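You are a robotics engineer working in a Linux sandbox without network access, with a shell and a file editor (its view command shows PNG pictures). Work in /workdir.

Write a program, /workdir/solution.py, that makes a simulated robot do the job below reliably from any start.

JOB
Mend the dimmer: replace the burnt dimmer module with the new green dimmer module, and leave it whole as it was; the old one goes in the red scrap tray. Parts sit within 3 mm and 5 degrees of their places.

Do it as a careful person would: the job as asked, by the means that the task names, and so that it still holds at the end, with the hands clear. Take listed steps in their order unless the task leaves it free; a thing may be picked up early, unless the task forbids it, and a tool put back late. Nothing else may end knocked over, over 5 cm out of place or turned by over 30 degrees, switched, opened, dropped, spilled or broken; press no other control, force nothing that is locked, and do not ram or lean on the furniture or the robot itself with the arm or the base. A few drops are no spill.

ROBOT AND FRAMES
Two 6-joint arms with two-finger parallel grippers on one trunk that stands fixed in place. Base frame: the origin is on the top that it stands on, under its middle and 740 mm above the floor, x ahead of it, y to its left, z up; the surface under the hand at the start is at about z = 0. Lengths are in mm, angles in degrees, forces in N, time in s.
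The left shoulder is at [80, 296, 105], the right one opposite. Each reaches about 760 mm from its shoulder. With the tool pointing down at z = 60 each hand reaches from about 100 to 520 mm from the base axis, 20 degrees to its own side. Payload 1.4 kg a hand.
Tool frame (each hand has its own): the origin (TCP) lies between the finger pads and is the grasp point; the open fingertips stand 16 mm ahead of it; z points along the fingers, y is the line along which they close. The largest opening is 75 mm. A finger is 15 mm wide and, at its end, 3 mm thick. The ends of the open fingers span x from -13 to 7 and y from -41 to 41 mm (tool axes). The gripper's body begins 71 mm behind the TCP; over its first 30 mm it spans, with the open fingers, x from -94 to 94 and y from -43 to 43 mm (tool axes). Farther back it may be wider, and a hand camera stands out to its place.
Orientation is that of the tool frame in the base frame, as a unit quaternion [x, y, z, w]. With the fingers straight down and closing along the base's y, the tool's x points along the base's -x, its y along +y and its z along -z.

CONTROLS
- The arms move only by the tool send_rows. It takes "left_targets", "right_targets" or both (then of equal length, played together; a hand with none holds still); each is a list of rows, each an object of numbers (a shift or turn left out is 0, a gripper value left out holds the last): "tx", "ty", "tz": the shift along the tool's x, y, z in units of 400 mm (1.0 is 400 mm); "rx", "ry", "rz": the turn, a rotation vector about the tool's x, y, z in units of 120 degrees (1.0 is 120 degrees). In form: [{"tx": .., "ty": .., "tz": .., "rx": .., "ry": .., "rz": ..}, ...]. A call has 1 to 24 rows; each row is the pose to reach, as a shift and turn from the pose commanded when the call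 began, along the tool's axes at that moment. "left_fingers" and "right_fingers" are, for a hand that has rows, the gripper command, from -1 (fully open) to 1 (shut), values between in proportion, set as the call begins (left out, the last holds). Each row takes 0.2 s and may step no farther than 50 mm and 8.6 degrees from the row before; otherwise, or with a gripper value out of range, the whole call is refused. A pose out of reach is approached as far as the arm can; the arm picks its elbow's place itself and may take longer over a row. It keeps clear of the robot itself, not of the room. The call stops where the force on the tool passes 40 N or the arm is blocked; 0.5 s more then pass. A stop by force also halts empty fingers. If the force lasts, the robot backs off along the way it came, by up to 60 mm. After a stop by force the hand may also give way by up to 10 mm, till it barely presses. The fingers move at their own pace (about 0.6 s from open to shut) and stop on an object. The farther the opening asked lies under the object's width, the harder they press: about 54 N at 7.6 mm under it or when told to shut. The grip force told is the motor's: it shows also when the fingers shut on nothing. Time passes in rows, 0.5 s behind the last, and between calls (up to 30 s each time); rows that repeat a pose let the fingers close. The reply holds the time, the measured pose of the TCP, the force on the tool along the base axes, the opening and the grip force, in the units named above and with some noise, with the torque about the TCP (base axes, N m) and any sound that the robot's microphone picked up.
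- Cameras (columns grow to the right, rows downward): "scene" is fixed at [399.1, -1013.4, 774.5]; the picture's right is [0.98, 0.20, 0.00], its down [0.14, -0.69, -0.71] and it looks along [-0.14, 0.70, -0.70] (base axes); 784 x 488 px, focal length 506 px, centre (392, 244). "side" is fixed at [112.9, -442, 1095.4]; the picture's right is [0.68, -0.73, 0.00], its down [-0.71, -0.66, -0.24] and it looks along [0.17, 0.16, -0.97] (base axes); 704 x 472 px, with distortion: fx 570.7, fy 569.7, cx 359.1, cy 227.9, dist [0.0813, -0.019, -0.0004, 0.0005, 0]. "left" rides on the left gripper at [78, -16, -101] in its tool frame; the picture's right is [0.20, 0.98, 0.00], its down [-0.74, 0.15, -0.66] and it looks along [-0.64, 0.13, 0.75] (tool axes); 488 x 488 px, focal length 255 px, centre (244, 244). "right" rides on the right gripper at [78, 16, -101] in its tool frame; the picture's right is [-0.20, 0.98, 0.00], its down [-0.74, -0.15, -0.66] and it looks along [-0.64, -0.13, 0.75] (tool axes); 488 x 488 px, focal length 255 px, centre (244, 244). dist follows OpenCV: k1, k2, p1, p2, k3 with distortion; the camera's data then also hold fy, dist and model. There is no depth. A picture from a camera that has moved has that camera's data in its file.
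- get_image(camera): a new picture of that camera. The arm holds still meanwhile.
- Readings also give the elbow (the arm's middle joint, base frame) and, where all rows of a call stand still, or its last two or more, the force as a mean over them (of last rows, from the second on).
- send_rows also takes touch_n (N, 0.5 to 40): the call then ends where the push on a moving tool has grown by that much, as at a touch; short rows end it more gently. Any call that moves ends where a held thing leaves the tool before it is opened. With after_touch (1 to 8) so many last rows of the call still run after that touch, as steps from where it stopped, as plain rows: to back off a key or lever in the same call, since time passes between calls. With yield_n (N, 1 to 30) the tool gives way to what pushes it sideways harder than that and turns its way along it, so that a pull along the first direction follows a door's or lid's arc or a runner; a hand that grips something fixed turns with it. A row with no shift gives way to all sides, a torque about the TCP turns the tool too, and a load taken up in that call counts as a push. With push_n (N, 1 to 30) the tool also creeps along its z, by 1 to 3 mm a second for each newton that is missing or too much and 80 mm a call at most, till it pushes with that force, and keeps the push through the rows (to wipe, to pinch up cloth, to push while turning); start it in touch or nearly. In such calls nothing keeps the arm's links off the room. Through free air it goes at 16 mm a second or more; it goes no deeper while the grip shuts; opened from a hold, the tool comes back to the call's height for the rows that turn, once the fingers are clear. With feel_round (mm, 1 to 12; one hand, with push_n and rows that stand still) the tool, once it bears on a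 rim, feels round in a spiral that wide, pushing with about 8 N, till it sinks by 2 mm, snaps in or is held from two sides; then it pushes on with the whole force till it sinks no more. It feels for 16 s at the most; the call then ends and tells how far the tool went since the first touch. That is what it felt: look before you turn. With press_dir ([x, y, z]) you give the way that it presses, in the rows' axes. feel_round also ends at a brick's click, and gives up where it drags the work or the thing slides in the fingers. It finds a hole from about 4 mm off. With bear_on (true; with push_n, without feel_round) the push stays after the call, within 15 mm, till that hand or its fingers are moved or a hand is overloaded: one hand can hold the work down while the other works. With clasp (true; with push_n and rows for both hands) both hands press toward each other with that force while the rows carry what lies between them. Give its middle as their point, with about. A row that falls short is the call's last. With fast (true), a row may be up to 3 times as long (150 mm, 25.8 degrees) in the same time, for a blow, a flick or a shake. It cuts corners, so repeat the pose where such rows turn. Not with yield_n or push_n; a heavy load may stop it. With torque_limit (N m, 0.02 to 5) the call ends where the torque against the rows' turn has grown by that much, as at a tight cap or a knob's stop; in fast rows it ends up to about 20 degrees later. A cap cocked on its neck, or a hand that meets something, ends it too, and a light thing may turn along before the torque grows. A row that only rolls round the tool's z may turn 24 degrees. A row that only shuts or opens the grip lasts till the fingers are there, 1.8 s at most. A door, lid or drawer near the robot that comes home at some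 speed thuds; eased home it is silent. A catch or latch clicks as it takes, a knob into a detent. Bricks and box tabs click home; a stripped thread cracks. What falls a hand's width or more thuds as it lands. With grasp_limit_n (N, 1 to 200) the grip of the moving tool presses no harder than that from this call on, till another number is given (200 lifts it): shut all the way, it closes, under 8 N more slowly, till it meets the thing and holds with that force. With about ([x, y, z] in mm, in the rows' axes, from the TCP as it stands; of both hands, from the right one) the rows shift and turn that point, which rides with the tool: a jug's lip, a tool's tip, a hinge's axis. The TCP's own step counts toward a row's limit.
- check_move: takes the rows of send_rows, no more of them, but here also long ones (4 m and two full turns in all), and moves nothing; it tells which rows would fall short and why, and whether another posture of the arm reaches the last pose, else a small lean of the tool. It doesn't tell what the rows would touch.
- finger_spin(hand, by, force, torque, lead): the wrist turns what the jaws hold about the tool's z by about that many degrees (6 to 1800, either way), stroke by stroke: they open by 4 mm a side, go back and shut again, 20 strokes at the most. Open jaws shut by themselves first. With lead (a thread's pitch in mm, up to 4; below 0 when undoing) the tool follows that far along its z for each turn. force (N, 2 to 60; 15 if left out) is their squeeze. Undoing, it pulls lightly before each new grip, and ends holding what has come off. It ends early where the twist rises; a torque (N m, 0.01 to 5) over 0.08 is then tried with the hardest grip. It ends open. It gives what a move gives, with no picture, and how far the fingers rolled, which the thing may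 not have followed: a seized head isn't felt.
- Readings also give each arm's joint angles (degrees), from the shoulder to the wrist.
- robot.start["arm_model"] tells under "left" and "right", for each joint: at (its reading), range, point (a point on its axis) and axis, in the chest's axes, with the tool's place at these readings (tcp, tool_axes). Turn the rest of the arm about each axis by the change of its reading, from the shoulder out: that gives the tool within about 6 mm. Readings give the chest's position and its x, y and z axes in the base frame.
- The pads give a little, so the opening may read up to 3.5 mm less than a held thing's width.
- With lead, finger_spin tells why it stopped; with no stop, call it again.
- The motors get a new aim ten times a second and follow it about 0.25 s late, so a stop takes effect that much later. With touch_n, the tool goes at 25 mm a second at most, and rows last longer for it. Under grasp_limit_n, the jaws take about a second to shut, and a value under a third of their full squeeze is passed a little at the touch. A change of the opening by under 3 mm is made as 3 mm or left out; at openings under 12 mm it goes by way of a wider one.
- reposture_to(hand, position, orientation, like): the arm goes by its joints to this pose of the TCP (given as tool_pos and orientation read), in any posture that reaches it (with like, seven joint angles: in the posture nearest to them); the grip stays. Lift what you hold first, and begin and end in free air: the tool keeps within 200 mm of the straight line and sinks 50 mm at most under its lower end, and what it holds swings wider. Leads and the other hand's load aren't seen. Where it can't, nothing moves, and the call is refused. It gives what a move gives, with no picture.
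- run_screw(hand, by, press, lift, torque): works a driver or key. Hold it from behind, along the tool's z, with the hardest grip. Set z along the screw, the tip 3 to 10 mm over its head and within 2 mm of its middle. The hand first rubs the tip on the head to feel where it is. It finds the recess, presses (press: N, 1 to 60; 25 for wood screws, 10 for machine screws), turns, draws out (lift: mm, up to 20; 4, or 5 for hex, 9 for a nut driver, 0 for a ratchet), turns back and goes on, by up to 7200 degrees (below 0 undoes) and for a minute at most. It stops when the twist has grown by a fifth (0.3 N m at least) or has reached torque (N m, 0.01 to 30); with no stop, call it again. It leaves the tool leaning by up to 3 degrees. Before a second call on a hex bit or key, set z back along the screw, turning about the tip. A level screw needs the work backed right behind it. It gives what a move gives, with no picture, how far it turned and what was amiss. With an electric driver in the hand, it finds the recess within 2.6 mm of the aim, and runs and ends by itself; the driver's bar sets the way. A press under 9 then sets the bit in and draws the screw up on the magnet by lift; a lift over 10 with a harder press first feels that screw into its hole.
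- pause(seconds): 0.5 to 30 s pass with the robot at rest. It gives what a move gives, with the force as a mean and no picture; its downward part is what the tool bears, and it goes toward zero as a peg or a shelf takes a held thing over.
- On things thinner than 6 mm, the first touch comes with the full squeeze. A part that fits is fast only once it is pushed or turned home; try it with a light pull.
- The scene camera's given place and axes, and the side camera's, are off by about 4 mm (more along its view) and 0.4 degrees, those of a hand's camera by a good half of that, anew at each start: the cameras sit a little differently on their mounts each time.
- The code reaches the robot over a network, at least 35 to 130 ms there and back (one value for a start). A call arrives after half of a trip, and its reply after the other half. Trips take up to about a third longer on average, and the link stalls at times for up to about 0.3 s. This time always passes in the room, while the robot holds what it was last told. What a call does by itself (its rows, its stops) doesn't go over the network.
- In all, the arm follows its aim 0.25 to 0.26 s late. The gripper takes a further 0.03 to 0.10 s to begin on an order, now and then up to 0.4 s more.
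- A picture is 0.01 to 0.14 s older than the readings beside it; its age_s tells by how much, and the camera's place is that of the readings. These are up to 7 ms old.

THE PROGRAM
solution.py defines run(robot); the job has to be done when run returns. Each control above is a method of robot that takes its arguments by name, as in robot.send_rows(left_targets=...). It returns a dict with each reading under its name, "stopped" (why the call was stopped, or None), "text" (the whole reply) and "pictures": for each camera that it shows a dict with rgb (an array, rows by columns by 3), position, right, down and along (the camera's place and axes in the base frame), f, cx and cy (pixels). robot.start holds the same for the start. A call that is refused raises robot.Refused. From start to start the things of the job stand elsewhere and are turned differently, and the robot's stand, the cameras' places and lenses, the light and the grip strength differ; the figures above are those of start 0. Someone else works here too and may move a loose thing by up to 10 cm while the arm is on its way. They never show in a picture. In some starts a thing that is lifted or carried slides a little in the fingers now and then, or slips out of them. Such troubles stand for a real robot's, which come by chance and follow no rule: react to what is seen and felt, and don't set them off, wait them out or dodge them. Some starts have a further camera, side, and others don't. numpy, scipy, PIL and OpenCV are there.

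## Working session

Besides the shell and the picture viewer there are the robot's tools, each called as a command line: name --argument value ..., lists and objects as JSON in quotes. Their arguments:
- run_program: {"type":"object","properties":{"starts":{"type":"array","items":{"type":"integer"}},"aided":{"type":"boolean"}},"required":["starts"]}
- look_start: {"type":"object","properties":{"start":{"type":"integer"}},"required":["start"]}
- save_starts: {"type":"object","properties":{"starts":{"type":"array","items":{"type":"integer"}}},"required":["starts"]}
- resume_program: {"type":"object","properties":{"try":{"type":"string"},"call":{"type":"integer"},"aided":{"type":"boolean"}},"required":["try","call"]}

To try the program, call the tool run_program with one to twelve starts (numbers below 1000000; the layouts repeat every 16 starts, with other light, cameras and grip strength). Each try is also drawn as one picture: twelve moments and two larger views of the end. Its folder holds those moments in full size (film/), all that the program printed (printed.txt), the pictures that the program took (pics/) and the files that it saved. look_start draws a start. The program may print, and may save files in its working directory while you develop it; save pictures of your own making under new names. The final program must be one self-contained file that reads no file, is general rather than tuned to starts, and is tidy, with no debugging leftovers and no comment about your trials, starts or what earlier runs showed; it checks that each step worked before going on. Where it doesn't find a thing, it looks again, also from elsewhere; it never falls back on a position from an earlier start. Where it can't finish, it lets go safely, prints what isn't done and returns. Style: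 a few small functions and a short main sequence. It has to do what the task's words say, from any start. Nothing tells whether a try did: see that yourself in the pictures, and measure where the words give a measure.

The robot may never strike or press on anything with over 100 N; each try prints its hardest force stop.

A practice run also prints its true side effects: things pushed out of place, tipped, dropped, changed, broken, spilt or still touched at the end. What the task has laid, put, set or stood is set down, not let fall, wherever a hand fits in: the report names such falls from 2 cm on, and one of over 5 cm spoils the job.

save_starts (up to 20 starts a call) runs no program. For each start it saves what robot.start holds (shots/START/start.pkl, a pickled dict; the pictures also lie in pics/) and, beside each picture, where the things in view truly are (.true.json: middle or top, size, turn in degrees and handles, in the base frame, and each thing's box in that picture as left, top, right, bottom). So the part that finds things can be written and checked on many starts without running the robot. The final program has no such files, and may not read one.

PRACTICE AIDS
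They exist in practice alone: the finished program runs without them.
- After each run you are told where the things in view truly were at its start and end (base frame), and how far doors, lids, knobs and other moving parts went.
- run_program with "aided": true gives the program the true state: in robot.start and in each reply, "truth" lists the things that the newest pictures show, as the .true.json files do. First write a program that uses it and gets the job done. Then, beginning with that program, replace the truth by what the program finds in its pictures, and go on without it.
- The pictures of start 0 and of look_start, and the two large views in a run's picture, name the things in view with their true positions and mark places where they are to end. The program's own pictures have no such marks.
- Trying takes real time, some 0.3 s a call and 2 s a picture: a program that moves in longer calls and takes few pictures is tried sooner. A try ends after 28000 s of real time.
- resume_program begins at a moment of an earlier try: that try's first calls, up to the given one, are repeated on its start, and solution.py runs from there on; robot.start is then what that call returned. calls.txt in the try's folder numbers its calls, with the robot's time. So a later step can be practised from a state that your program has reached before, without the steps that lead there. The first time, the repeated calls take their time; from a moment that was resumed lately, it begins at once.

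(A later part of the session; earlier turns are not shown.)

```bash
cd /workdir; ls; cat mk.sh; wc -l src/*.py dev/log.py; cat src/a_geom.py src/c_edges.py src/e_parts.py
```

```text
dev
mk.sh
old
pics
runs
shots
solution.py
src
start0
v
#!/bin/bash
cd /workdir; cat src/a_geom.py src/c_edges.py src/e_parts.py src/f_see.py src/b_arm.py src/g_bench.py src/h_job.py dev/log.py "$@" > solution.py; python -c "exec(open('/workdir/solution.py').read())"
   62 src/a_geom.py
  167 src/b_arm.py
   71 src/c_edges.py
   35 src/e_parts.py
  130 src/f_see.py
  231 src/g_bench.py
  390 src/h_job.py
   29 dev/log.py
 1115 total
"""Mend the dimmer: knob and cover off, burnt module to the tray, new module in, cover and knob on."""
import cv2
import numpy as np
from numpy.linalg import inv, norm
from scipy.spatial.transform import Rotation


class Trouble(Exception):
    """A step did not work."""


class Lost(Trouble):
    def __init__(self, thing):
        super().__init__(f'the {thing.name} is not where it was expected')
        self.thing = thing


# ---------------------------------------------------------------- poses (4 x 4, mm and degrees)

def pose(R, p):
    R, p = np.asarray(R, float), np.asarray(p, float)
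    T = np.zeros(np.broadcast_shapes(R.shape[:-2], p.shape[:-1]) + (4, 4))
    T[..., :3, :3], T[..., :3, 3], T[..., 3, 3] = R, p, 1
    return T


def turn(axis, angle):
    angle, (i, j) = np.radians(angle), {'x': (1, 2), 'y': (2, 0), 'z': (0, 1)}[axis]
    T = np.tile(np.eye(4), np.shape(angle) + (1, 1))
    T[..., i, i], T[..., i, j], T[..., j, i], T[..., j, j] = np.cos(angle), -np.sin(angle), np.sin(angle), np.cos(angle)
    return T


def shift(x=0, y=0, z=0):
    return pose(np.eye(3), np.stack(np.broadcast_arrays(x, y, z), -1))


def flat(x, y, yaw, z=0):
    return shift(x, y, z) @ turn('z', yaw)


def apply(T, points):
    return points @ np.swapaxes(T[..., :3, :3], -1, -2) + T[..., None, :3, 3]


def twist(v):
    return pose(Rotation.from_rotvec(v[3:], degrees=True).as_matrix(), v[:3])


def untwist(T):
    return np.r_[T[:3, 3], Rotation.from_matrix(T[:3, :3]).as_rotvec(degrees=True)]


def heading(T):
    return np.degrees(np.arctan2(T[..., 1, 0], T[..., 0, 0]))


def level(T):
    return flat(T[0, 3], T[1, 3], heading(T))


DOWN, HALF = turn('y', 180), turn('z', 180)


# ---------------------------------------------------------------- shapes: edges to be seen and convex solids

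BOTH = (-1, 1)
BENCH, PALE, TAN, RED, GREEN, DARK, OTHER = range(1, 8)
LIGHTER, COOLER, WARMER, WHITER = np.array([[.5, .35, .15], [0, .2, .8], [1, 0, -.8], [1, 0, 0]])
YELLOWER, GREENER, BLUER, REDDER = np.array([[.7, .3, -1], [-.3, 1, -.7], [-.3, -.6, .9], [1, -.5, -.5]])


def line(a, b, out, tint):
    """Edge points as rows: place, way along, way out, the tint that is stronger inside, and a flag."""
    a, b = np.array(a, float), np.array(b, float)
    count = max(2, int(norm(b - a) / 2 + .37))
    places = a + ((np.arange(count) + .5) / count)[:, None] * (b - a)
    return np.c_[places, np.tile(np.r_[(b - a) / norm(b - a), out, tint, 0], (count, 1))]


def rect(a, b, z, tint, x=0, y=0, corner=1.5):
    long = [line((x + corner - a, y + s * b, z), (x + a - corner, y + s * b, z), (0, s, 0), tint) for s in BOTH]
    short = [line((x + s * a, y + corner - b, z), (x + s * a, y + b - corner, z), (s, 0, 0), tint) for s in BOTH]
    return np.vstack(long + short)


def ring(r, z, tint, x=0, y=0):
    angle = np.linspace(0, 2 * np.pi, max(10, int(3 * r + .37)), endpoint=False)
    out = np.c_[np.cos(angle), np.sin(angle), 0 * angle]
    return np.c_[out * r + (x, y, z), np.cross((0, 0, 1), out), out, np.tile(np.r_[tint, 0], (len(out), 1))]


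def outline(edges):
    """Flag top edges that show only where the side below them is turned away."""
    return np.c_[edges[:, :12], np.ones(len(edges))]


def block(a, b, low, high, x=0, y=0):
    """A solid as rows: a face's normal and its distance from the origin."""
    return np.c_[np.r_[np.eye(3), -np.eye(3)], [a + x, b + y, high, a - x, b - y, -low]]


def drum(r, low, high):
    angle = np.arange(16) * np.pi / 8
    sides = np.c_[np.cos(angle), np.sin(angle), 0 * angle, 0 * angle + .98 * r]
    return np.r_[sides, [[0, 0, 1, high], [0, 0, -1, -low]]]


class Shape:
    """The origin lies under its middle; size is half length, half width and height; marks are inner edges."""

    def __init__(self, size, colour, solids, rim, marks=(), hull=None):
        self.size, self.colour, self.solids = np.array(size, float), colour, solids
        self.rim, self.marks = np.vstack(rim), np.vstack([np.zeros((0, 13)), *marks])
        self.hull = block(*size[:2], 0, size[2]) if hull is None else hull
        self.corners = np.array([(x, y, z) for x in BOTH for y in BOTH for z in (0, 1)]) * self.size

    def under(self, top, z):
        """This shape with another one seated on it at height z."""
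        lifted = [solid + np.c_[0 * solid[:, :3], z * solid[:, 2]] for solid in top.solids]
        rim, marks = top.rim + z * np.eye(13)[2], top.marks + z * np.eye(13)[2]
        edges = ([self.rim, rim], [self.marks, marks]) if top.colour == self.colour else ([self.rim], [self.marks, rim, marks])
        return Shape(np.maximum(self.size, top.size + (0, 0, z)), self.colour, self.solids + lifted, *edges)

    def entry(self, eye, points):
        """How far on the way from the eye to each point the shape is met (1 at the point, inf if never)."""
        met = np.full(len(points), np.inf)
        for solid in self.solids:
            rate = (points - eye) @ solid[:, :3].T + 1e-9
            share = (solid[:, 3] - .3 - solid[:, :3] @ eye) / rate
            near, far = np.where(rate < 0, share, 0).max(1), np.where(rate > 0, share, np.inf).min(1)
            met = np.minimum(met, np.where(near < far, near, np.inf))
        return met


FLOOR, EAR, RIM, KNOB_SEAT, SHAFT = 4, 8, 12, 34, 43
PLATE = Shape((73, 29.5, EAR), PALE, [block(73, 29.5, 0, 7.5)],
              [outline(rect(73, 29.5, 7.5, LIGHTER, corner=8)), rect(73, 29.5, .3, WARMER, corner=8)],
              [ring(2.1, 7.8, -LIGHTER, 63 * s) for s in BOTH])
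BASE = Shape((73, 29.5, RIM), PALE, PLATE.solids + [block(49.8, 26.8, EAR, 11.5)], [PLATE.rim],
             [PLATE.marks, rect(29.3, 19.3, RIM, -LIGHTER), *(ring(3.8, RIM, -LIGHTER, 39 * s) for s in BOTH)])
BOARD = [block(29, 19, 0, 18.1), drum(7.45, 18, 23.6), drum(2.9, 23, 38.5),
         *(block(4.25, 12.85, 18, 23.8, 22 * s) for s in BOTH), *(block(7.8, 2.85, 18, 22, 0, 13.9 * s) for s in BOTH)]
POT = [outline(ring(7.45, 23.6, WHITER)), outline(ring(2.7, 38.7, WHITER))]
FITTINGS = [edges for s in BOTH for edges in (
    outline(rect(4.25, 12.85, 23.8, BLUER, 22 * s, 0, 1)), rect(4.25, 12.85, 18.1, BLUER, 22 * s, 0, 1),
    rect(7.8, 2.85, 18.1, -GREENER, 0, 13.9 * s, 1), *(ring(2.6, 24.2, WHITER, 22 * s, 7 * t) for t in BOTH))]
OLD = Shape((29, 19, 39), DARK, BOARD, [outline(rect(29.1, 19.05, 18.1, -COOLER)), rect(29, 19, 1.6, -COOLER)], POT)
NEW = Shape((29, 19, 39), GREEN, BOARD, [outline(rect(29.1, 19.05, 18.1, GREENER)), rect(29.1, 19.05, 17, GREENER)],
            POT + FITTINGS + [rect(29, 19, 1.6, -COOLER)])
LID = Shape((52.5, 29.5, 25), PALE, [block(52.5, 29.5, 0, 23.9)], [outline(rect(52.5, 29.5, 23.9, LIGHTER))],
            [ring(4.2, 25, -LIGHTER), *(line((x * s, -13, 25), (x * s, 13, 25), (out * s, 0, 0), -LIGHTER)
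                                        for s in BOTH for x, out in ((29.2, -1), (44.6, 1)))])
COVER = Shape(LID.size, PALE, LID.solids, [LID.rim, rect(52.5, 29.5, 0, WARMER)], [LID.marks])
KNOB = Shape((16, 16, 18), TAN, [drum(15.5, 0, 15)], [outline(ring(15.7, 16, YELLOWER)), ring(15.7, 0, YELLOWER)])
COVERED = PLATE.under(LID, EAR)
WHOLE = COVERED.under(KNOB, KNOB_SEAT)
TRAY = Shape((65, 50, 30), RED, [block(65, 50, 0, 29)],
             [outline(rect(65, 50, 29, REDDER, corner=8)), rect(65, 50, 1, REDDER, corner=8)])
LEAFLET = Shape((210, 97, 265), PALE, [],
                [line((-210, y, z), (210, y, z), (0, .454 * s, .891 * s), LIGHTER) for y, z, s in ((-97, 0, -1), (37, 265, 1))]
                + [line((210 * s, -97, 0), (210 * s, y, z), (s, 0, 0), LIGHTER) for s in BOTH for y, z in ((37, 265), (97, 0))],
                hull=np.r_[block(210, 97, 0, 265), [[0, -.891, .454, 86], [0, .975, .221, 105]]])
FINGER = np.array([(7, 0, 16), (7, 2, 16), (8, 26, -60), (-70, 0, -60)], float)
FINGERS = Shape((0, 0, 0), DARK, [],
                [line(np.multiply(a, (1, s, 1)), np.multiply(b, (1, s, 1)), (0, out * s, 0), -COOLER) for s in BOTH
                 for a, b, out in (((-7.4, 36.45, 8), (-37.55, 38.25, -25), -1), ((7.55, 39.15, 13), (7.45, 42.2, -3), 1),
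                                   ((7.7, 42.3, -10), (7.6, 54.85, -40), 1))])
```

```bash
cd /workdir; cat src/f_see.py src/b_arm.py
```

```text
# ---------------------------------------------------------------- finding shapes in pictures

# The worth of an edge by what lies inside (rows) and outside it: not shown, bench, something else, the shape's colour.
PAIRS = np.array([[0, 0, 0, 0], [-.3, -.3, -.3, -.3], [0, .3, 0, -.1], [.2, 1, .5, .1]])


class Picture:
    """A picture with its camera's pose, each pixel's colour class, and a mask of what it shows clearly."""

    def __init__(self, data):
        self.data = data
        axes = Rotation.from_matrix(np.c_[data['right'], data['down'], data['along']])
        self.pose = pose(axes.as_matrix(), data['position'])
        self.smooth = cv2.GaussianBlur(data['rgb'].astype('f4'), (0, 0), .6)
        self.clear = np.zeros(self.smooth.shape[:2], 'u1')
        self.clear[4:-4, 4:-4] = 1
        r, g, b = np.log(self.smooth + 4).transpose(2, 0, 1)
        warm, green, light = r - b, g - (r + b) / 2, (r + g + b) / 3
        blue = (abs(warm + .42) < .25) & (abs(green - .05) < .08)
        light -= np.median(light[blue]) if blue.mean() > .05 else 4.4
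        self.colour = np.select(
            [(green > .19) & (abs(warm + .3) < .55), (warm > .4) & (green < -.15), light < -.65, blue,
             (abs(warm - .65) < .3) & (green > .04), (abs(warm - .05) < .25) & (light > .3)],
            [GREEN, RED, DARK, BENCH, TAN, PALE], OTHER).astype('u1')

    def project(self, T, points):
        """The pixels of points that are carried by pose T."""
        points = apply(inv(self.pose) @ T, points)
        xy = points[..., :2] / points[..., 2:].clip(1)
        if 'dist' in self.data:
            r2 = (xy ** 2).sum(-1, keepdims=True).clip(0, 1.5)
            xy = xy * (1 + self.data['dist'][0] * r2 + self.data['dist'][1] * r2 ** 2)
        return xy * (self.data['f'], self.data.get('fy', self.data['f'])) + (self.data['cx'] - .5, self.data['cy'] - .5)

    def classes(self, T, points):
        """The colour class at each point; 0 where the picture doesn't show it."""
        at = (self.project(T, points) + .5).clip(0, np.array(self.clear.shape[::-1]) - 1).astype(int)
        return (self.colour * self.clear)[at[..., 1], at[..., 0]]

    def hide(self, T, points):
        """Leave out the outline of these points."""
        hull = cv2.convexHull(np.int32(self.project(T, points).clip(-2000, 2000)))
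        cv2.fillPoly(self.clear, [hull], 0)
        cv2.polylines(self.clear, [hull], True, 0, 5)

    def hide_balls(self, centres, radii):
        depths = apply(inv(self.pose), centres)[:, 2]
        for at, depth, r in zip(self.project(np.eye(4), centres), depths, radii):
            if depth > r and abs(at).max() < 1200:
                cv2.circle(self.clear, np.int32(at).tolist(), int(self.data['f'] * (r + 6) / depth), 0, -1)


def likeness(picture, shape, poses, edges, margin):
    """How well these edges part the shape's colour from the bench, at each pose."""
    kind = np.full(8, 2)
    kind[shape.colour], kind[BENCH], kind[0] = 3, 1, 0
    inside, outside = (kind[picture.classes(poses, edges[:, :3] + s * margin * edges[:, 6:9])] for s in BOTH)
    score = PAIRS[inside, outside].mean(-1)
    if shape.colour != PALE:
        score -= (picture.classes(poses, edges[:12, :3] + 2 * shape.size[1] * edges[:12, 6:9]) == shape.colour).mean(-1)
    return score


def search(pictures, shape, middle, span, height=0):
    """Where, within span of the middle, the shape lies on the bench by its colour, and how well it matches."""
    rng, step = np.random.default_rng(0), .4 * shape.size[1]
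    count = min(int(12 * span[0] * span[1] * shape.size[0] / step ** 3), 150000)
    tries = rng.uniform(-1, 1, (count, 4)) * (*span, 180, 0) + (*middle[:2], 0, 0)
    for scale, kept in ((1, 200), (.7, 100), (.5, 50), (.35, 25), (.25, 12), (.18, 8), (.12, 5), (.12, 1)):
        edges = rng.permutation(shape.rim)[:int(30 / scale)]
        poses, margin = flat(*tries.T), max(scale * step, 3)
        scores = norm([likeness(picture, shape, poses, edges, margin).clip(0) for picture in pictures], axis=0)
        best = tries[np.argsort(-scores)[:kept]]
        near = best.repeat(15, 0) + rng.normal(size=(15 * kept, 4)) * (.6 * step, .6 * step, 12, height) * scale
        tries = np.vstack([best + (0, 0, yaw, 0) for yaw in (0, 90, 180)] + [near])
    return flat(*best[0]), scores.max()


def find_edges(picture, edges, T, reach):
    """For each edge point: the nearest such edge in the picture, its normal there, and a weight."""
    at, along, out = (picture.project(T, edges[:, :3] + d) for d in (0, .1 * edges[:, 3:6], .1 * edges[:, 6:9]))
    normal = (along - at)[:, ::-1] * (-1, 1)
    normal *= (np.where((normal * (out - at)).sum(1) < 0, -1, 1) / norm(normal, axis=1))[:, None]
    steps = np.arange(-reach - 1, reach + 1.1, .5)
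    grid = (at[:, None] + steps[:, None] * normal[:, None]).astype('f4')
    across = cv2.remap(picture.smooth, grid, None, cv2.INTER_CUBIC, borderMode=cv2.BORDER_REPLICATE)
    tint = (across * edges[:, None, 9:12]).sum(2)
    drop, steps = tint[:, :-4] - tint[:, 4:], steps[3:-3]
    a, b, c = drop[:, :-2], drop[:, 1:-1], drop[:, 2:]
    peaks = (b >= a) * (b > c) * b.clip(0)
    best = np.arange(len(at)), (peaks * np.exp(-.5 * (steps / reach) ** 2)).argmax(1)
    offset = steps[best[1]] + .25 * (a - c)[best] / np.minimum((a - 2 * b + c)[best], -1e-6)
    weight = (peaks[best] / 20).clip(0, 1) * (peaks[best] > 5)
    return at + normal * offset.clip(-reach, reach)[:, None], normal, weight


def edges_in_view(picture, shape, T):
    edges, eye = np.r_[shape.rim, shape.marks], (inv(T) @ picture.pose)[:3, 3]
    facing = ((eye - edges[:, :3]) * edges[:, 6:9]).sum(1) * edges[:, 12] > 0
    return edges[(picture.classes(T, edges[:, :3]) > 0) & ~facing & (shape.entry(eye, edges[:, :3]) > 1)]


def fit(picture, shape, guess, reaches=(8, 6, 4, 3, 2, 2), doubt=(10, 10, 10, 3, 3, 3)):
    """The shape's pose near the guess by its edges, and the share of them that the picture bears out."""
    T, prior = guess, np.diag(1 / np.array(doubt, float) ** 2)
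    probes = np.array([twist(v) for v in np.r_[np.zeros((1, 6)), np.eye(6) * 1e-3]])
    for reach in reaches:
        seen = edges_in_view(picture, shape, T)
        if len(seen) < 15:
            return guess, 0
        found, normal, weight = find_edges(picture, seen, T, reach)
        for narrow in (3, 6, 9, 12):
            miss = ((picture.project(T @ probes, seen[:, :3]) - found) * normal).sum(-1)
            slope, miss = (miss[1:] - miss[0]) / 1e-3, miss[0]
            trust = weight / (1 + (miss / max(.4, reach / narrow)) ** 2) ** 2
            pull = slope @ (trust * miss) + prior @ untwist(inv(guess) @ T)
            T = T @ twist(-np.linalg.solve((slope * trust) @ slope.T + prior, pull))
    return T, np.sum((weight > 0) & (abs(miss) < 1)) / max(len(seen), min(40, len(shape.rim) / 3))


def best_fit(picture, shape, guess, **options):
    """The best of the fits from the guess and from round about it."""
    best = guess, 0
    for nudge in [(0, 0, 0)] + [4 * k * s * axis for k in (1, 2) for axis in np.eye(3) for s in BOTH]:
        best = max(best, fit(picture, shape, guess @ shift(*nudge), **options), key=lambda result: result[1])
        if best[1] > .88:
            break
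    return best


# ---------------------------------------------------------------- the arms

UPPER, FORE, WRIST, BEND = 264, 252.25, 74, 13.76
REACH = np.array([44, 0, 166.3])
LIMITS = np.array([[-150, 150], [-88, 118], [15, 175], [-88, 88], [-88, 88], [-118, 118]])
STIFFNESS = np.array([80, 80, 80, 10, 10, 10.])    # N m a radian
STICTION = np.array([.22, .75, .7, .65, .72, .45])    # degrees by which a turning joint trails its aim


def links(side, q):
    """Shoulder, elbow, wrist joint and wrist centre, and the tool's pose, at joint angles q."""
    swing, lift, bend, pitch, sway, roll = np.moveaxis(np.asarray(q, float), -1, 0)
    slopes = np.radians([lift, lift + bend - BEND, lift + bend + pitch])
    out = np.r_[[0 * swing], (np.sin(slopes).T * [UPPER, FORE, WRIST]).T].cumsum(0) + 20
    up = np.r_[[0 * swing], (np.cos(slopes).T * [UPPER, FORE, WRIST]).T].cumsum(0) + 105
    joints = np.stack([60 + out * np.cos(np.radians(swing)), 300 * side + out * np.sin(np.radians(swing)), up], -1)
    R = (turn('z', swing) @ turn('y', lift + bend + pitch) @ turn('x', -sway) @ turn('z', roll))[..., :3, :3]
    return joints, pose(R, joints[3] + R @ REACH)


def fk(side, q):
    return links(side, q)[1]


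def ik(side, T):
    """Joint angles for tool poses; out of reach, the elbow reads as straight."""
    x, y, z = np.moveaxis(T[..., :3, 3] - T[..., :3, :3] @ REACH - (60, 300 * side, 105), -1, 0)
    swing = np.degrees(np.arctan2(y, x))
    R = turn('z', -swing) @ T
    pitch = np.arctan2(R[..., 0, 2], R[..., 2, 2]) % (2 * np.pi)
    out, up = np.hypot(x, y) - 20 - WRIST * np.sin(pitch), z - WRIST * np.cos(pitch)
    bend = np.arccos(np.clip((out ** 2 + up ** 2 - UPPER ** 2 - FORE ** 2) / (2 * UPPER * FORE), -1, 1))
    lift = np.arctan2(out, up) - np.arctan2(FORE * np.sin(bend), UPPER + FORE * np.cos(bend))
    sway, roll = np.arcsin(R[..., 1, 2].clip(-1, 1)), np.arctan2(R[..., 1, 0], R[..., 1, 1])
    return np.stack([swing, *np.degrees([lift, bend, pitch - lift - bend, sway, roll])], -1) + [0, 0, BEND, -BEND, 0, 0]


def slack(q):
    """Degrees left to the nearest joint limit."""
    return np.minimum(q - LIMITS[:, 0], LIMITS[:, 1] - q).min(-1)


def jacobian(side, q):
    T = fk(side, q + np.r_[np.zeros((1, 6)), np.eye(6) * 1e-3])
    spin = Rotation.from_matrix(T[1:, :3, :3] @ T[0, :3, :3].T).as_rotvec()
    return np.c_[(T[1:, :3, 3] - T[0, :3, 3]) / 1000, spin].T / np.radians(1e-3)


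def hand_balls(side, opening):
    """The gripper and its camera as balls (x, y, z, radius) in the tool's frame, the fingers first."""
    finger = [(-3, 1, 11, 6), (-8, 2, -5, 11), (-8, 5, -25, 13), (-28, 5, -25, 13),
              (-8, 10, -50, 17), (-38, 10, -50, 17), (-70, 10, -55, 17)]
    half = [(x, y + opening / 2, z, r) for x, y, z, r in finger]
    half += [(x, max(28, opening / 2 + 14), -78, 20) for x in (-12, -44, -76)]
    return np.array([(x, y * s, z, r) for x, y, z, r in half for s in (-1, 1)] + [(-44, 0, z, 34) for z in (-90, -125, -160)]
                    + [(84, -16 * side, -106, 20), (50, -11 * side, -112, 10), (20, -7 * side, -118, 10)])


class Arm:
    """All places are in the frame of this arm's own readings, which its camera shares."""

    def __init__(self, robot, name):
        self.robot, self.name, self.side = robot, name, 1 if name == 'left' else -1
        self.load, self.held, self.heard, self.skew = None, None, '', np.eye(4)
        self.read(robot.start)
        picture = Picture(robot.start['pictures'][name])
        self.told = self.mount = inv(self.pose) @ picture.pose
        self.calibrated = .5
        self.own(picture)
        self.aim, self.goal, self.drag = self.pose, self.q, np.zeros(6)
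        self.read(robot.reposture_to(hand=name, position=self.aim[:3, 3].tolist(),
                                     orientation=Rotation.from_matrix(self.aim[:3, :3]).as_quat().tolist()))

    def read(self, reply):
        self.pose = pose(Rotation.from_quat(reply[self.name + '_orientation']).as_matrix(), reply[self.name + '_tool_pos'])
        self.q, self.width = ik(self.side, self.pose), reply[self.name + '_gripper_width']
        self.wrench = np.r_[reply[self.name + '_force'], reply[self.name + '_torque']]
        self.heard += ''.join(line for line in reply['text'].split('\n') if line.startswith('heard'))

    def balls(self, q, opening):
        """Centres and radii of balls that fill the hand, its load and the limbs, at joint angles q."""
        (shoulder, elbow, wrist, centre), tool = links(self.side, q)
        hand = hand_balls(self.side, opening)
        if self.load:
            points = apply(self.held, np.r_[self.load.shape.corners[::2], self.load.shape.rim[::20, :3]])
            hand = np.r_[hand, np.c_[points, np.zeros(len(points))]]
        limbs = [shoulder + (elbow - shoulder) * t for t in np.linspace(.55, 1, 4)]
        limbs += [elbow + (wrist - elbow) * t for t in np.linspace(.2, 1, 5)]
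        limbs += [centre - 62 * (turn('z', q[..., 0]) @ turn('y', q[..., 1:4].sum(-1)))[..., :3, 0]]
        centres = np.concatenate([apply(tool, hand[:, :3]), np.stack(limbs, -2)], -2)
        return apply(self.skew, centres), np.r_[hand[:, 3], [42] * 9, 35]

    def send(self, rows, **options):
        """Command these joint angles, one set a row."""
        for start in range(0, len(rows), 24):
            way = fk(self.side, rows[start:start + 24])
            steps = [untwist(T) / np.repeat([400, 120], 3) for T in inv(self.aim) @ way]
            targets = [dict(zip(('tx', 'ty', 'tz', 'rx', 'ry', 'rz'), step.tolist())) for step in steps]
            reply = self.robot.send_rows(**{self.name + '_targets': targets}, **options)
            self.read(reply)
            self.aim = way[-1]
            if reply['stopped']:
                self.aim, self.goal, self.drag = self.pose, self.q, np.zeros(6)
                raise Trouble(f"the {self.name} arm was stopped: {reply['stopped']}")

    def run(self, way, pace=32):
        """Go through these joint angles at pace mm a row, leading each joint by its friction."""
        if slack(np.array(way)).min() < -1.5:
            raise Trouble(f'the {self.name} arm cannot reach there')
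        rows = []
        for q in way:
            T = fk(self.side, np.linspace(self.goal, q, 9))
            steps = np.abs([untwist(U) for U in inv(T[:-1]) @ T[1:]])
            count = 8 * max(norm(steps[:, :3], axis=1).max() / pace, norm(steps[:, 3:], axis=1).max() / min(pace / 2, 5.5))
            for goal in np.linspace(self.goal, q, int(count) + 2)[1:]:
                drag = (self.drag + 10 * (goal - self.goal)).clip(-STICTION, STICTION)
                rows += [self.goal + drag] * bool(pace > 8 and abs(drag - self.drag).sum() > 1) + [goal + drag]
                self.goal, self.drag = goal, drag
        self.send(rows + rows[-1:] * 2)

    def glide(self, *poses, pace=8):
        """Move by straight lines from where the tool is through these poses."""
        way = []
        for start, end in zip((self.pose, *poses), poses):
            v = untwist(inv(start) @ end)
            way += [start @ twist(v * t) for t in np.linspace(0, 1, int(norm(v) / 15) + 2)[1:]]
        self.run(ik(self.side, np.array(way)) + self.goal - self.q, pace)

    def settle(self, T):
        """Come down to T with each joint turning the same way every time, which repeats closely."""
        high, near, low = ik(self.side, shift(z=(18, 6, 0)) @ T)
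        back = np.where(low > near - .005, 1, -1) * (1, 2, 2, 2, 2, 2)
        start = ik(self.side, shift(z=max(0, T[2, 3] + 12 - self.pose[2, 3])) @ self.pose)
        self.run(np.array([start, high - back, near, low]) + self.goal - self.q, 5)

    def press(self, force, point):
        """Press straight down through this point."""
        wanted = np.r_[0, 0, force, np.cross(point - self.pose[:3, 3], (0, 0, force)) / 1000]
        self.run([self.goal - np.degrees(jacobian(self.side, self.q).T @ (wanted - self.wrench) / STIFFNESS)], 6)

    def relax(self):
        self.run([self.q], 6)

    def grip(self, opening):
        if opening == 0 or abs(opening - self.width) > 3:
            self.send([self.goal + self.drag] * 5, **{self.name + '_fingers': float(1 - 2 * opening / 75)})

    def own(self, picture):
        """Give a hand picture its camera's true place, found from the open fingers, and leave the fingers out."""
        if self.width > 73 and self.calibrated < .9:
            tool, share = fit(picture, FINGERS, self.pose, (14, 10, 6, 4, 3, 2), (3, 3, 3, .2, .2, .2))
            if share > self.calibrated:
                self.mount, self.calibrated = inv(tool) @ picture.pose, share
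        picture.pose = self.pose @ self.mount
        picture.clear[335:] = 0
        for s in BOTH:
            picture.hide(self.pose, (FINGER + (0, self.width / 2, 0)) * (1, s, 1))
        self.picture = picture

    def look(self):
        picture = Picture(self.robot.get_image(camera=self.name)['pictures'][self.name])
        self.pose = picture.pose @ inv(self.told)
        self.q = ik(self.side, self.pose)
        self.own(picture)
        return picture
```

```bash
cd /workdir; cat src/g_bench.py
```

```text
# ---------------------------------------------------------------- the bench: what lies where, and keeping clear of it

POSTS = np.array([(25 - .35 * z, 0, z, 24) for z in range(90, 600, 25)] + [(0, 0, z, 45) for z in (15, 55)]
                 + [(-145, 40 * s, 665, 65) for s in BOTH] + [(60, 300 * s, z, 42) for s in BOTH for z in (20, 60, 105)])
CELL, CORNER = 10, np.array([-300, -900])
CELLS = np.dstack([*np.mgrid[:120, :180] * CELL + CORNER[:, None, None], np.zeros((120, 180))])
HOVER = shift(z=60)
VIEWS = ((0, 0), (0, 85), (0, -85), (80, 0), (-80, 0))


class Thing:
    """grip is the height of the tool's origin in a grasp; seat and fitted tell how a part sits on the dimmer."""

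    def __init__(self, name, shape, grip=0, seat=0, fitted=None):
        self.name, self.shape, self.grip, self.seat, self.fitted = name, shape, grip, seat, fitted
        self.pose = None


def tucked(swing, lift):
    return np.array([swing, lift, 95, 70, 0, 0.])


def gap(one, other):
    (a, ra), (b, rb) = one, other
    square = (a ** 2).sum(-1)[..., :, None] + (b ** 2).sum(-1)[..., None, :] - 2 * a @ np.swapaxes(b, -1, -2)
    return (np.sqrt(square.clip(0)) - ra[:, None] - rb).min((-1, -2))


def outside(thing, points):
    """How far the points lie outside the thing's hull."""
    return (apply(inv(thing.pose), points) @ thing.shape.hull[:, :3].T - thing.shape.hull[:, 3]).max(-1)


def cell(grid, points):
    at = ((points[..., :2] - CORNER) / CELL + .5).clip(0, np.array(grid.shape) - 1).astype(int)
    return grid[at[..., 0], at[..., 1]]


class Bench:
    def __init__(self, robot):
        self.robot, self.arms = robot, [Arm(robot, 'left'), Arm(robot, 'right')]
        self.leaflet = Thing('leaflet', LEAFLET)
        self.things, self.holder, self.rng = [], None, np.random.default_rng(0)
        self.bare = np.zeros(CELLS.shape[:2], bool)
        self.heights = self.wall = None
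        self.free_air = np.vstack([arm.balls(arm.q, arm.width)[0] for arm in self.arms])

    def other(self, arm):
        return self.arms[arm is self.arms[0]]

    def note(self, picture, arm=None):
        """Leave the robot out of a picture and note where it shows bare bench."""
        picture.hide_balls(POSTS[:, :3], POSTS[:, 3])
        for each in self.arms:
            if each is not arm:
                picture.hide_balls(*each.balls(each.q, each.width))
        near = norm(CELLS - picture.pose[:3, 3], axis=-1) < (330 if arm else 2000)
        self.bare |= near & (picture.classes(np.eye(4), CELLS) == BENCH)
        return picture

    def chart(self):
        """Reckon with clutter wherever no bare bench was seen, and with a wall behind the leaflet where the bench ends."""
        known = np.any([self.bare] + [outside(thing, CELLS) < 50 for thing in self.things], 0)
        self.heights = 60 * cv2.dilate(np.uint8(~known), np.ones((5, 5), 'u1'))
        ways = (self.leaflet.pose @ turn('z', np.arange(-20, 21, 4)))[:, :3, 1]
        bench = CELLS[cv2.erode(np.uint8(self.bare), np.ones((5, 5), 'u1'), borderValue=0) > 0]
        free = np.r_[bench, self.free_air, apply(self.leaflet.pose, LEAFLET.corners)]
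        self.wall = ways, (free @ ways.T).max(0) + 20

    def look(self, arm):
        """A hand picture; the pose of the load in the hand is fitted anew, and the load is left out."""
        picture = self.note(arm.look(), arm)
        self.chart()
        if arm.load:
            shape = arm.load.shape
            if arm.width < 2 * shape.size[1] - 6:
                raise Trouble(f'the {arm.load.name} has left the fingers')
            found, share = best_fit(picture, shape, arm.pose @ arm.held, reaches=(6, 4, 3, 2, 2))
            log('  held', arm.load.name, share, untwist(inv(arm.pose) @ found @ DOWN))
            if share > .6:
                arm.held = inv(arm.pose) @ found
            picture.hide(arm.pose @ arm.held, np.r_[shape.rim, shape.marks][:, :3] * (1.04, 1.04, 1))
        return picture

    def survey(self, wanted):
        """Find these things roughly, from the first pictures and from more with the arms drawn back."""
        fixed = [name for name in ('scene', 'side') if name in self.robot.start['pictures']]
        pictures = [self.note(Picture(self.robot.start['pictures'][name])) for name in fixed]
        pictures += [self.note(arm.picture, arm) for arm in self.arms]
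        leaflet = self.leaflet
        leaflet.pose, _ = search(pictures, LEAFLET, (350, 0), (420, 750))
        self.things = [leaflet]
        self.chart()
        for arm in self.arms:
            self.rest(arm)
        pictures += [self.note(Picture(self.robot.get_image(camera=name)['pictures'][name])) for name in fixed]
        self.things, doubtful = [], []
        for thing in [leaflet] + wanted:
            thing.pose, score = search(pictures, thing.shape, (350, 0), (420, 750))
            log('survey', thing.name, score, untwist(thing.pose))
            self.things.append(thing)
            doubtful += [thing] * bool(score < .3 and thing is not leaflet)
            for picture in pictures:
                picture.hide(thing.pose, LEAFLET.rim[::9, :3] if thing is leaflet else thing.shape.corners)
        self.chart()
        for thing in doubtful:
            self.sweep(thing)

    def clearance(self, arm, q, beside=(), opening=75):
        """The least gap round the arm at each q; the fingers may come close to the things beside them."""
        centres, radii = balls = arm.balls(q, opening)
        other = self.other(arm)
        gaps = [gap(balls, (POSTS[:, :3], POSTS[:, 3])) - 5]
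        if other is self.holder or not beside:
            gaps.append(gap(balls, other.balls(other.q, other.width)) - (0 if other is self.holder else 15))
        apart = [outside(thing, centres) - radii - 20 * (thing.shape is LEAFLET) for thing in self.things if thing not in beside]
        floor = centres[..., 2] - radii - (0 if beside else cell(self.heights, centres))
        if beside:
            floor = floor[..., np.r_[8:26, -10:0]] + 10
        wall = (self.wall[1] - centres @ self.wall[0].T).min(-1) - radii
        return np.min(gaps + [each.min(-1) for each in apart + [floor, wall]], 0)

    def room(self, arm, tools, beside):
        """How well the arm can work at these tool poses and above them: up to 40, below 0 if it can't."""
        q = ik(arm.side, np.array([tools, HOVER @ tools]))
        room = np.minimum(3 * slack(q).min(0) - 6, 40)
        able = room > 0
        if able.any():
            room[able] = np.minimum(room[able], self.clearance(arm, q[:, able], beside).min(0))
        return room

    def travel(self, arm, goal):
        """Go to a tool pose or to joint angles by a short way that keeps clear."""
        start, goal = arm.q, ik(arm.side, goal) if goal.shape == (4, 4) else goal
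        routes = np.array([np.linspace(start, goal, 4), [start, tucked(start[0], -35), tucked(goal[0], -35), goal]])
        for spread in (20, 20, 12, 12, 6, 0):
            q = np.linspace(routes[:, :-1], routes[:, 1:], 14, axis=2)
            gaps = self.clearance(arm, q, opening=arm.width)
            need = max(gaps[0, (0, -1), (0, -1)].min(), -30)
            lengths = norm(np.diff(routes, axis=1) * (1, 1, 1, .4, .4, .2), axis=-1)
            best = (lengths * (1 + ((25 - gaps).clip(0) ** 2).mean(-1) / 25)).sum(1).argmin()
            route, least = routes[best], gaps[best].min()
            if not spread or least > min(25, need - 2) and (best == 0 or len(routes) > 2):
                break
            noise = self.rng.normal(size=(60, 4, 6)) * self.rng.uniform(.3, 1.5, (60, 1, 1)) * (.6, 1, 1, .5, .3, .3) * spread
            noise[..., 3] -= (noise[..., 1] + noise[..., 2]) / 2
            routes = np.r_[route[None], (routes[:2].repeat(30, 0) if len(routes) == 2 else route) + noise * np.c_[[0, 1, 1, 0]]]
            routes[:, 1:3] = routes[:, 1:3].clip(*(LIMITS + (2, -2)).T)
        log('  travel', arm.name, 'spread', spread, 'least', least, 'ends', need)
        if least < min(0, need - 15):
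            raise Trouble(f'no clear way for the {arm.name} arm')
        arm.run(route[1:], 24 if arm.load else 32)

    def back_off(self, arm):
        """Step into the most room while the arm is close to something."""
        ways = turn('z', np.arange(0, 360, 20)[:, None]) @ turn('y', (0, -35, -70))
        for _ in range(4):
            steps = np.r_[[arm.q], ik(arm.side, shift(*30 * ways[..., :3, 0].reshape(-1, 3).T) @ arm.pose)]
            gaps = np.minimum(self.clearance(arm, steps, opening=arm.width), 10 * slack(steps))
            if gaps[0] > min(15, gaps.max() - 3):
                return
            arm.run([steps[gaps.argmax()]], 12)

    def rest(self, arm):
        q = np.array([tucked(swing * arm.side, lift) for swing in range(-30, 91, 10) for lift in (-20, -45)])
        q = q[(self.clearance(arm, q).clip(max=45) - .2 * abs(q[:, 0] - 60 * arm.side) + .2 * q[:, 1]).argmax()]
        if abs(q - arm.q).max() > 5:
            self.back_off(arm)
            self.travel(arm, q)

    def use(self, arm):
        """Make way for this arm."""
        if self.other(arm) is not self.holder:
            self.rest(self.other(arm))

    def spot(self, picture, thing, span=150):
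        """Update the thing's pose from a hand picture, if it shows the thing within span of its last place."""
        found, share = fit(picture, thing.shape, thing.pose)
        if share < .88:
            for each in self.things:
                if each is not thing and each.shape.colour == thing.shape.colour and each.shape is not LEAFLET:
                    picture.hide(each.pose, each.shape.corners)
            guess, score = search([picture], thing.shape, thing.pose[:3, 3], (span, span), 12)
            swivel = heading(inv(guess) @ thing.pose)
            guess = guess @ turn('z', swivel if thing.shape is KNOB else 180 * round(swivel / 180))
            found, share = max((found, share), best_fit(picture, thing.shape, guess, reaches=(12, 8, 6, 4, 3, 2, 2)),
                               key=lambda result: result[1])
        log('  spot', thing.name, share, untwist(found), picture=(picture, thing.shape, found))
        if share > .7 and found[2, 2] > .98 and abs(found[2, 3]) < 40:
            thing.pose = found
            return True

    def locate(self, arm, thing, tool):
        """Bring the tool to this pose relative to the thing, as the hand camera shows the thing."""
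        for x, y in VIEWS:
            view = level(thing.pose) @ tool
            view = level(view) @ shift(-x, y) @ inv(level(view)) @ view
            q = ik(arm.side, view)
            if slack(q) > 0 and (x == y == 0 or self.clearance(arm, q) > 5):
                self.travel(arm, q)
                if self.spot(self.look(arm), thing):
                    return
        raise Lost(thing)

    def sweep(self, thing):
        """Look for a thing with both hand cameras, all over their reach."""
        views = [(arm, np.array([swing * arm.side, lift, bend, 178 - lift - bend, 0, 0]))
                 for arm in self.arms if arm is not self.holder
                 for swing in range(-60, 121, 30) for lift, bend in ((-10, 118), (25, 76))]
        last = thing.pose
        for arm, q in sorted(views, key=lambda view: norm((fk(view[0].side, view[1]) - last)[:2, 3])):
            if self.clearance(arm, q, [thing]) > 10:
                self.use(arm)
                self.travel(arm, q)
                thing.pose = flat(*arm.pose[:2, 3], heading(last))
                if self.spot(self.look(arm), thing, 220):
                    return
                thing.pose = last
        raise Trouble(f'the {thing.name} is nowhere to be seen')

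    def free_places(self, thing):
        """Poses on bare bench for the thing, and the space that it would have round it."""
        others = np.min([outside(each, CELLS) for each in self.things if each is not thing], 0)
        bare = self.bare | (outside(thing, CELLS) < 40)
        space = np.minimum(cv2.distanceTransform(np.uint8(bare), cv2.DIST_L2, 3) * CELL + 15, others)
        x, y = CELLS[::3, ::3][space[::3, ::3] > 15 + thing.shape.size[1]].T[:2]
        near = np.hypot(x - 60, abs(y) - 300) < 520
        places = flat(x[near, None], y[near, None], np.arange(0, 360, 30)).reshape(-1, 4, 4)
        return places, cell(space, apply(places, thing.shape.corners)).min(-1)
```

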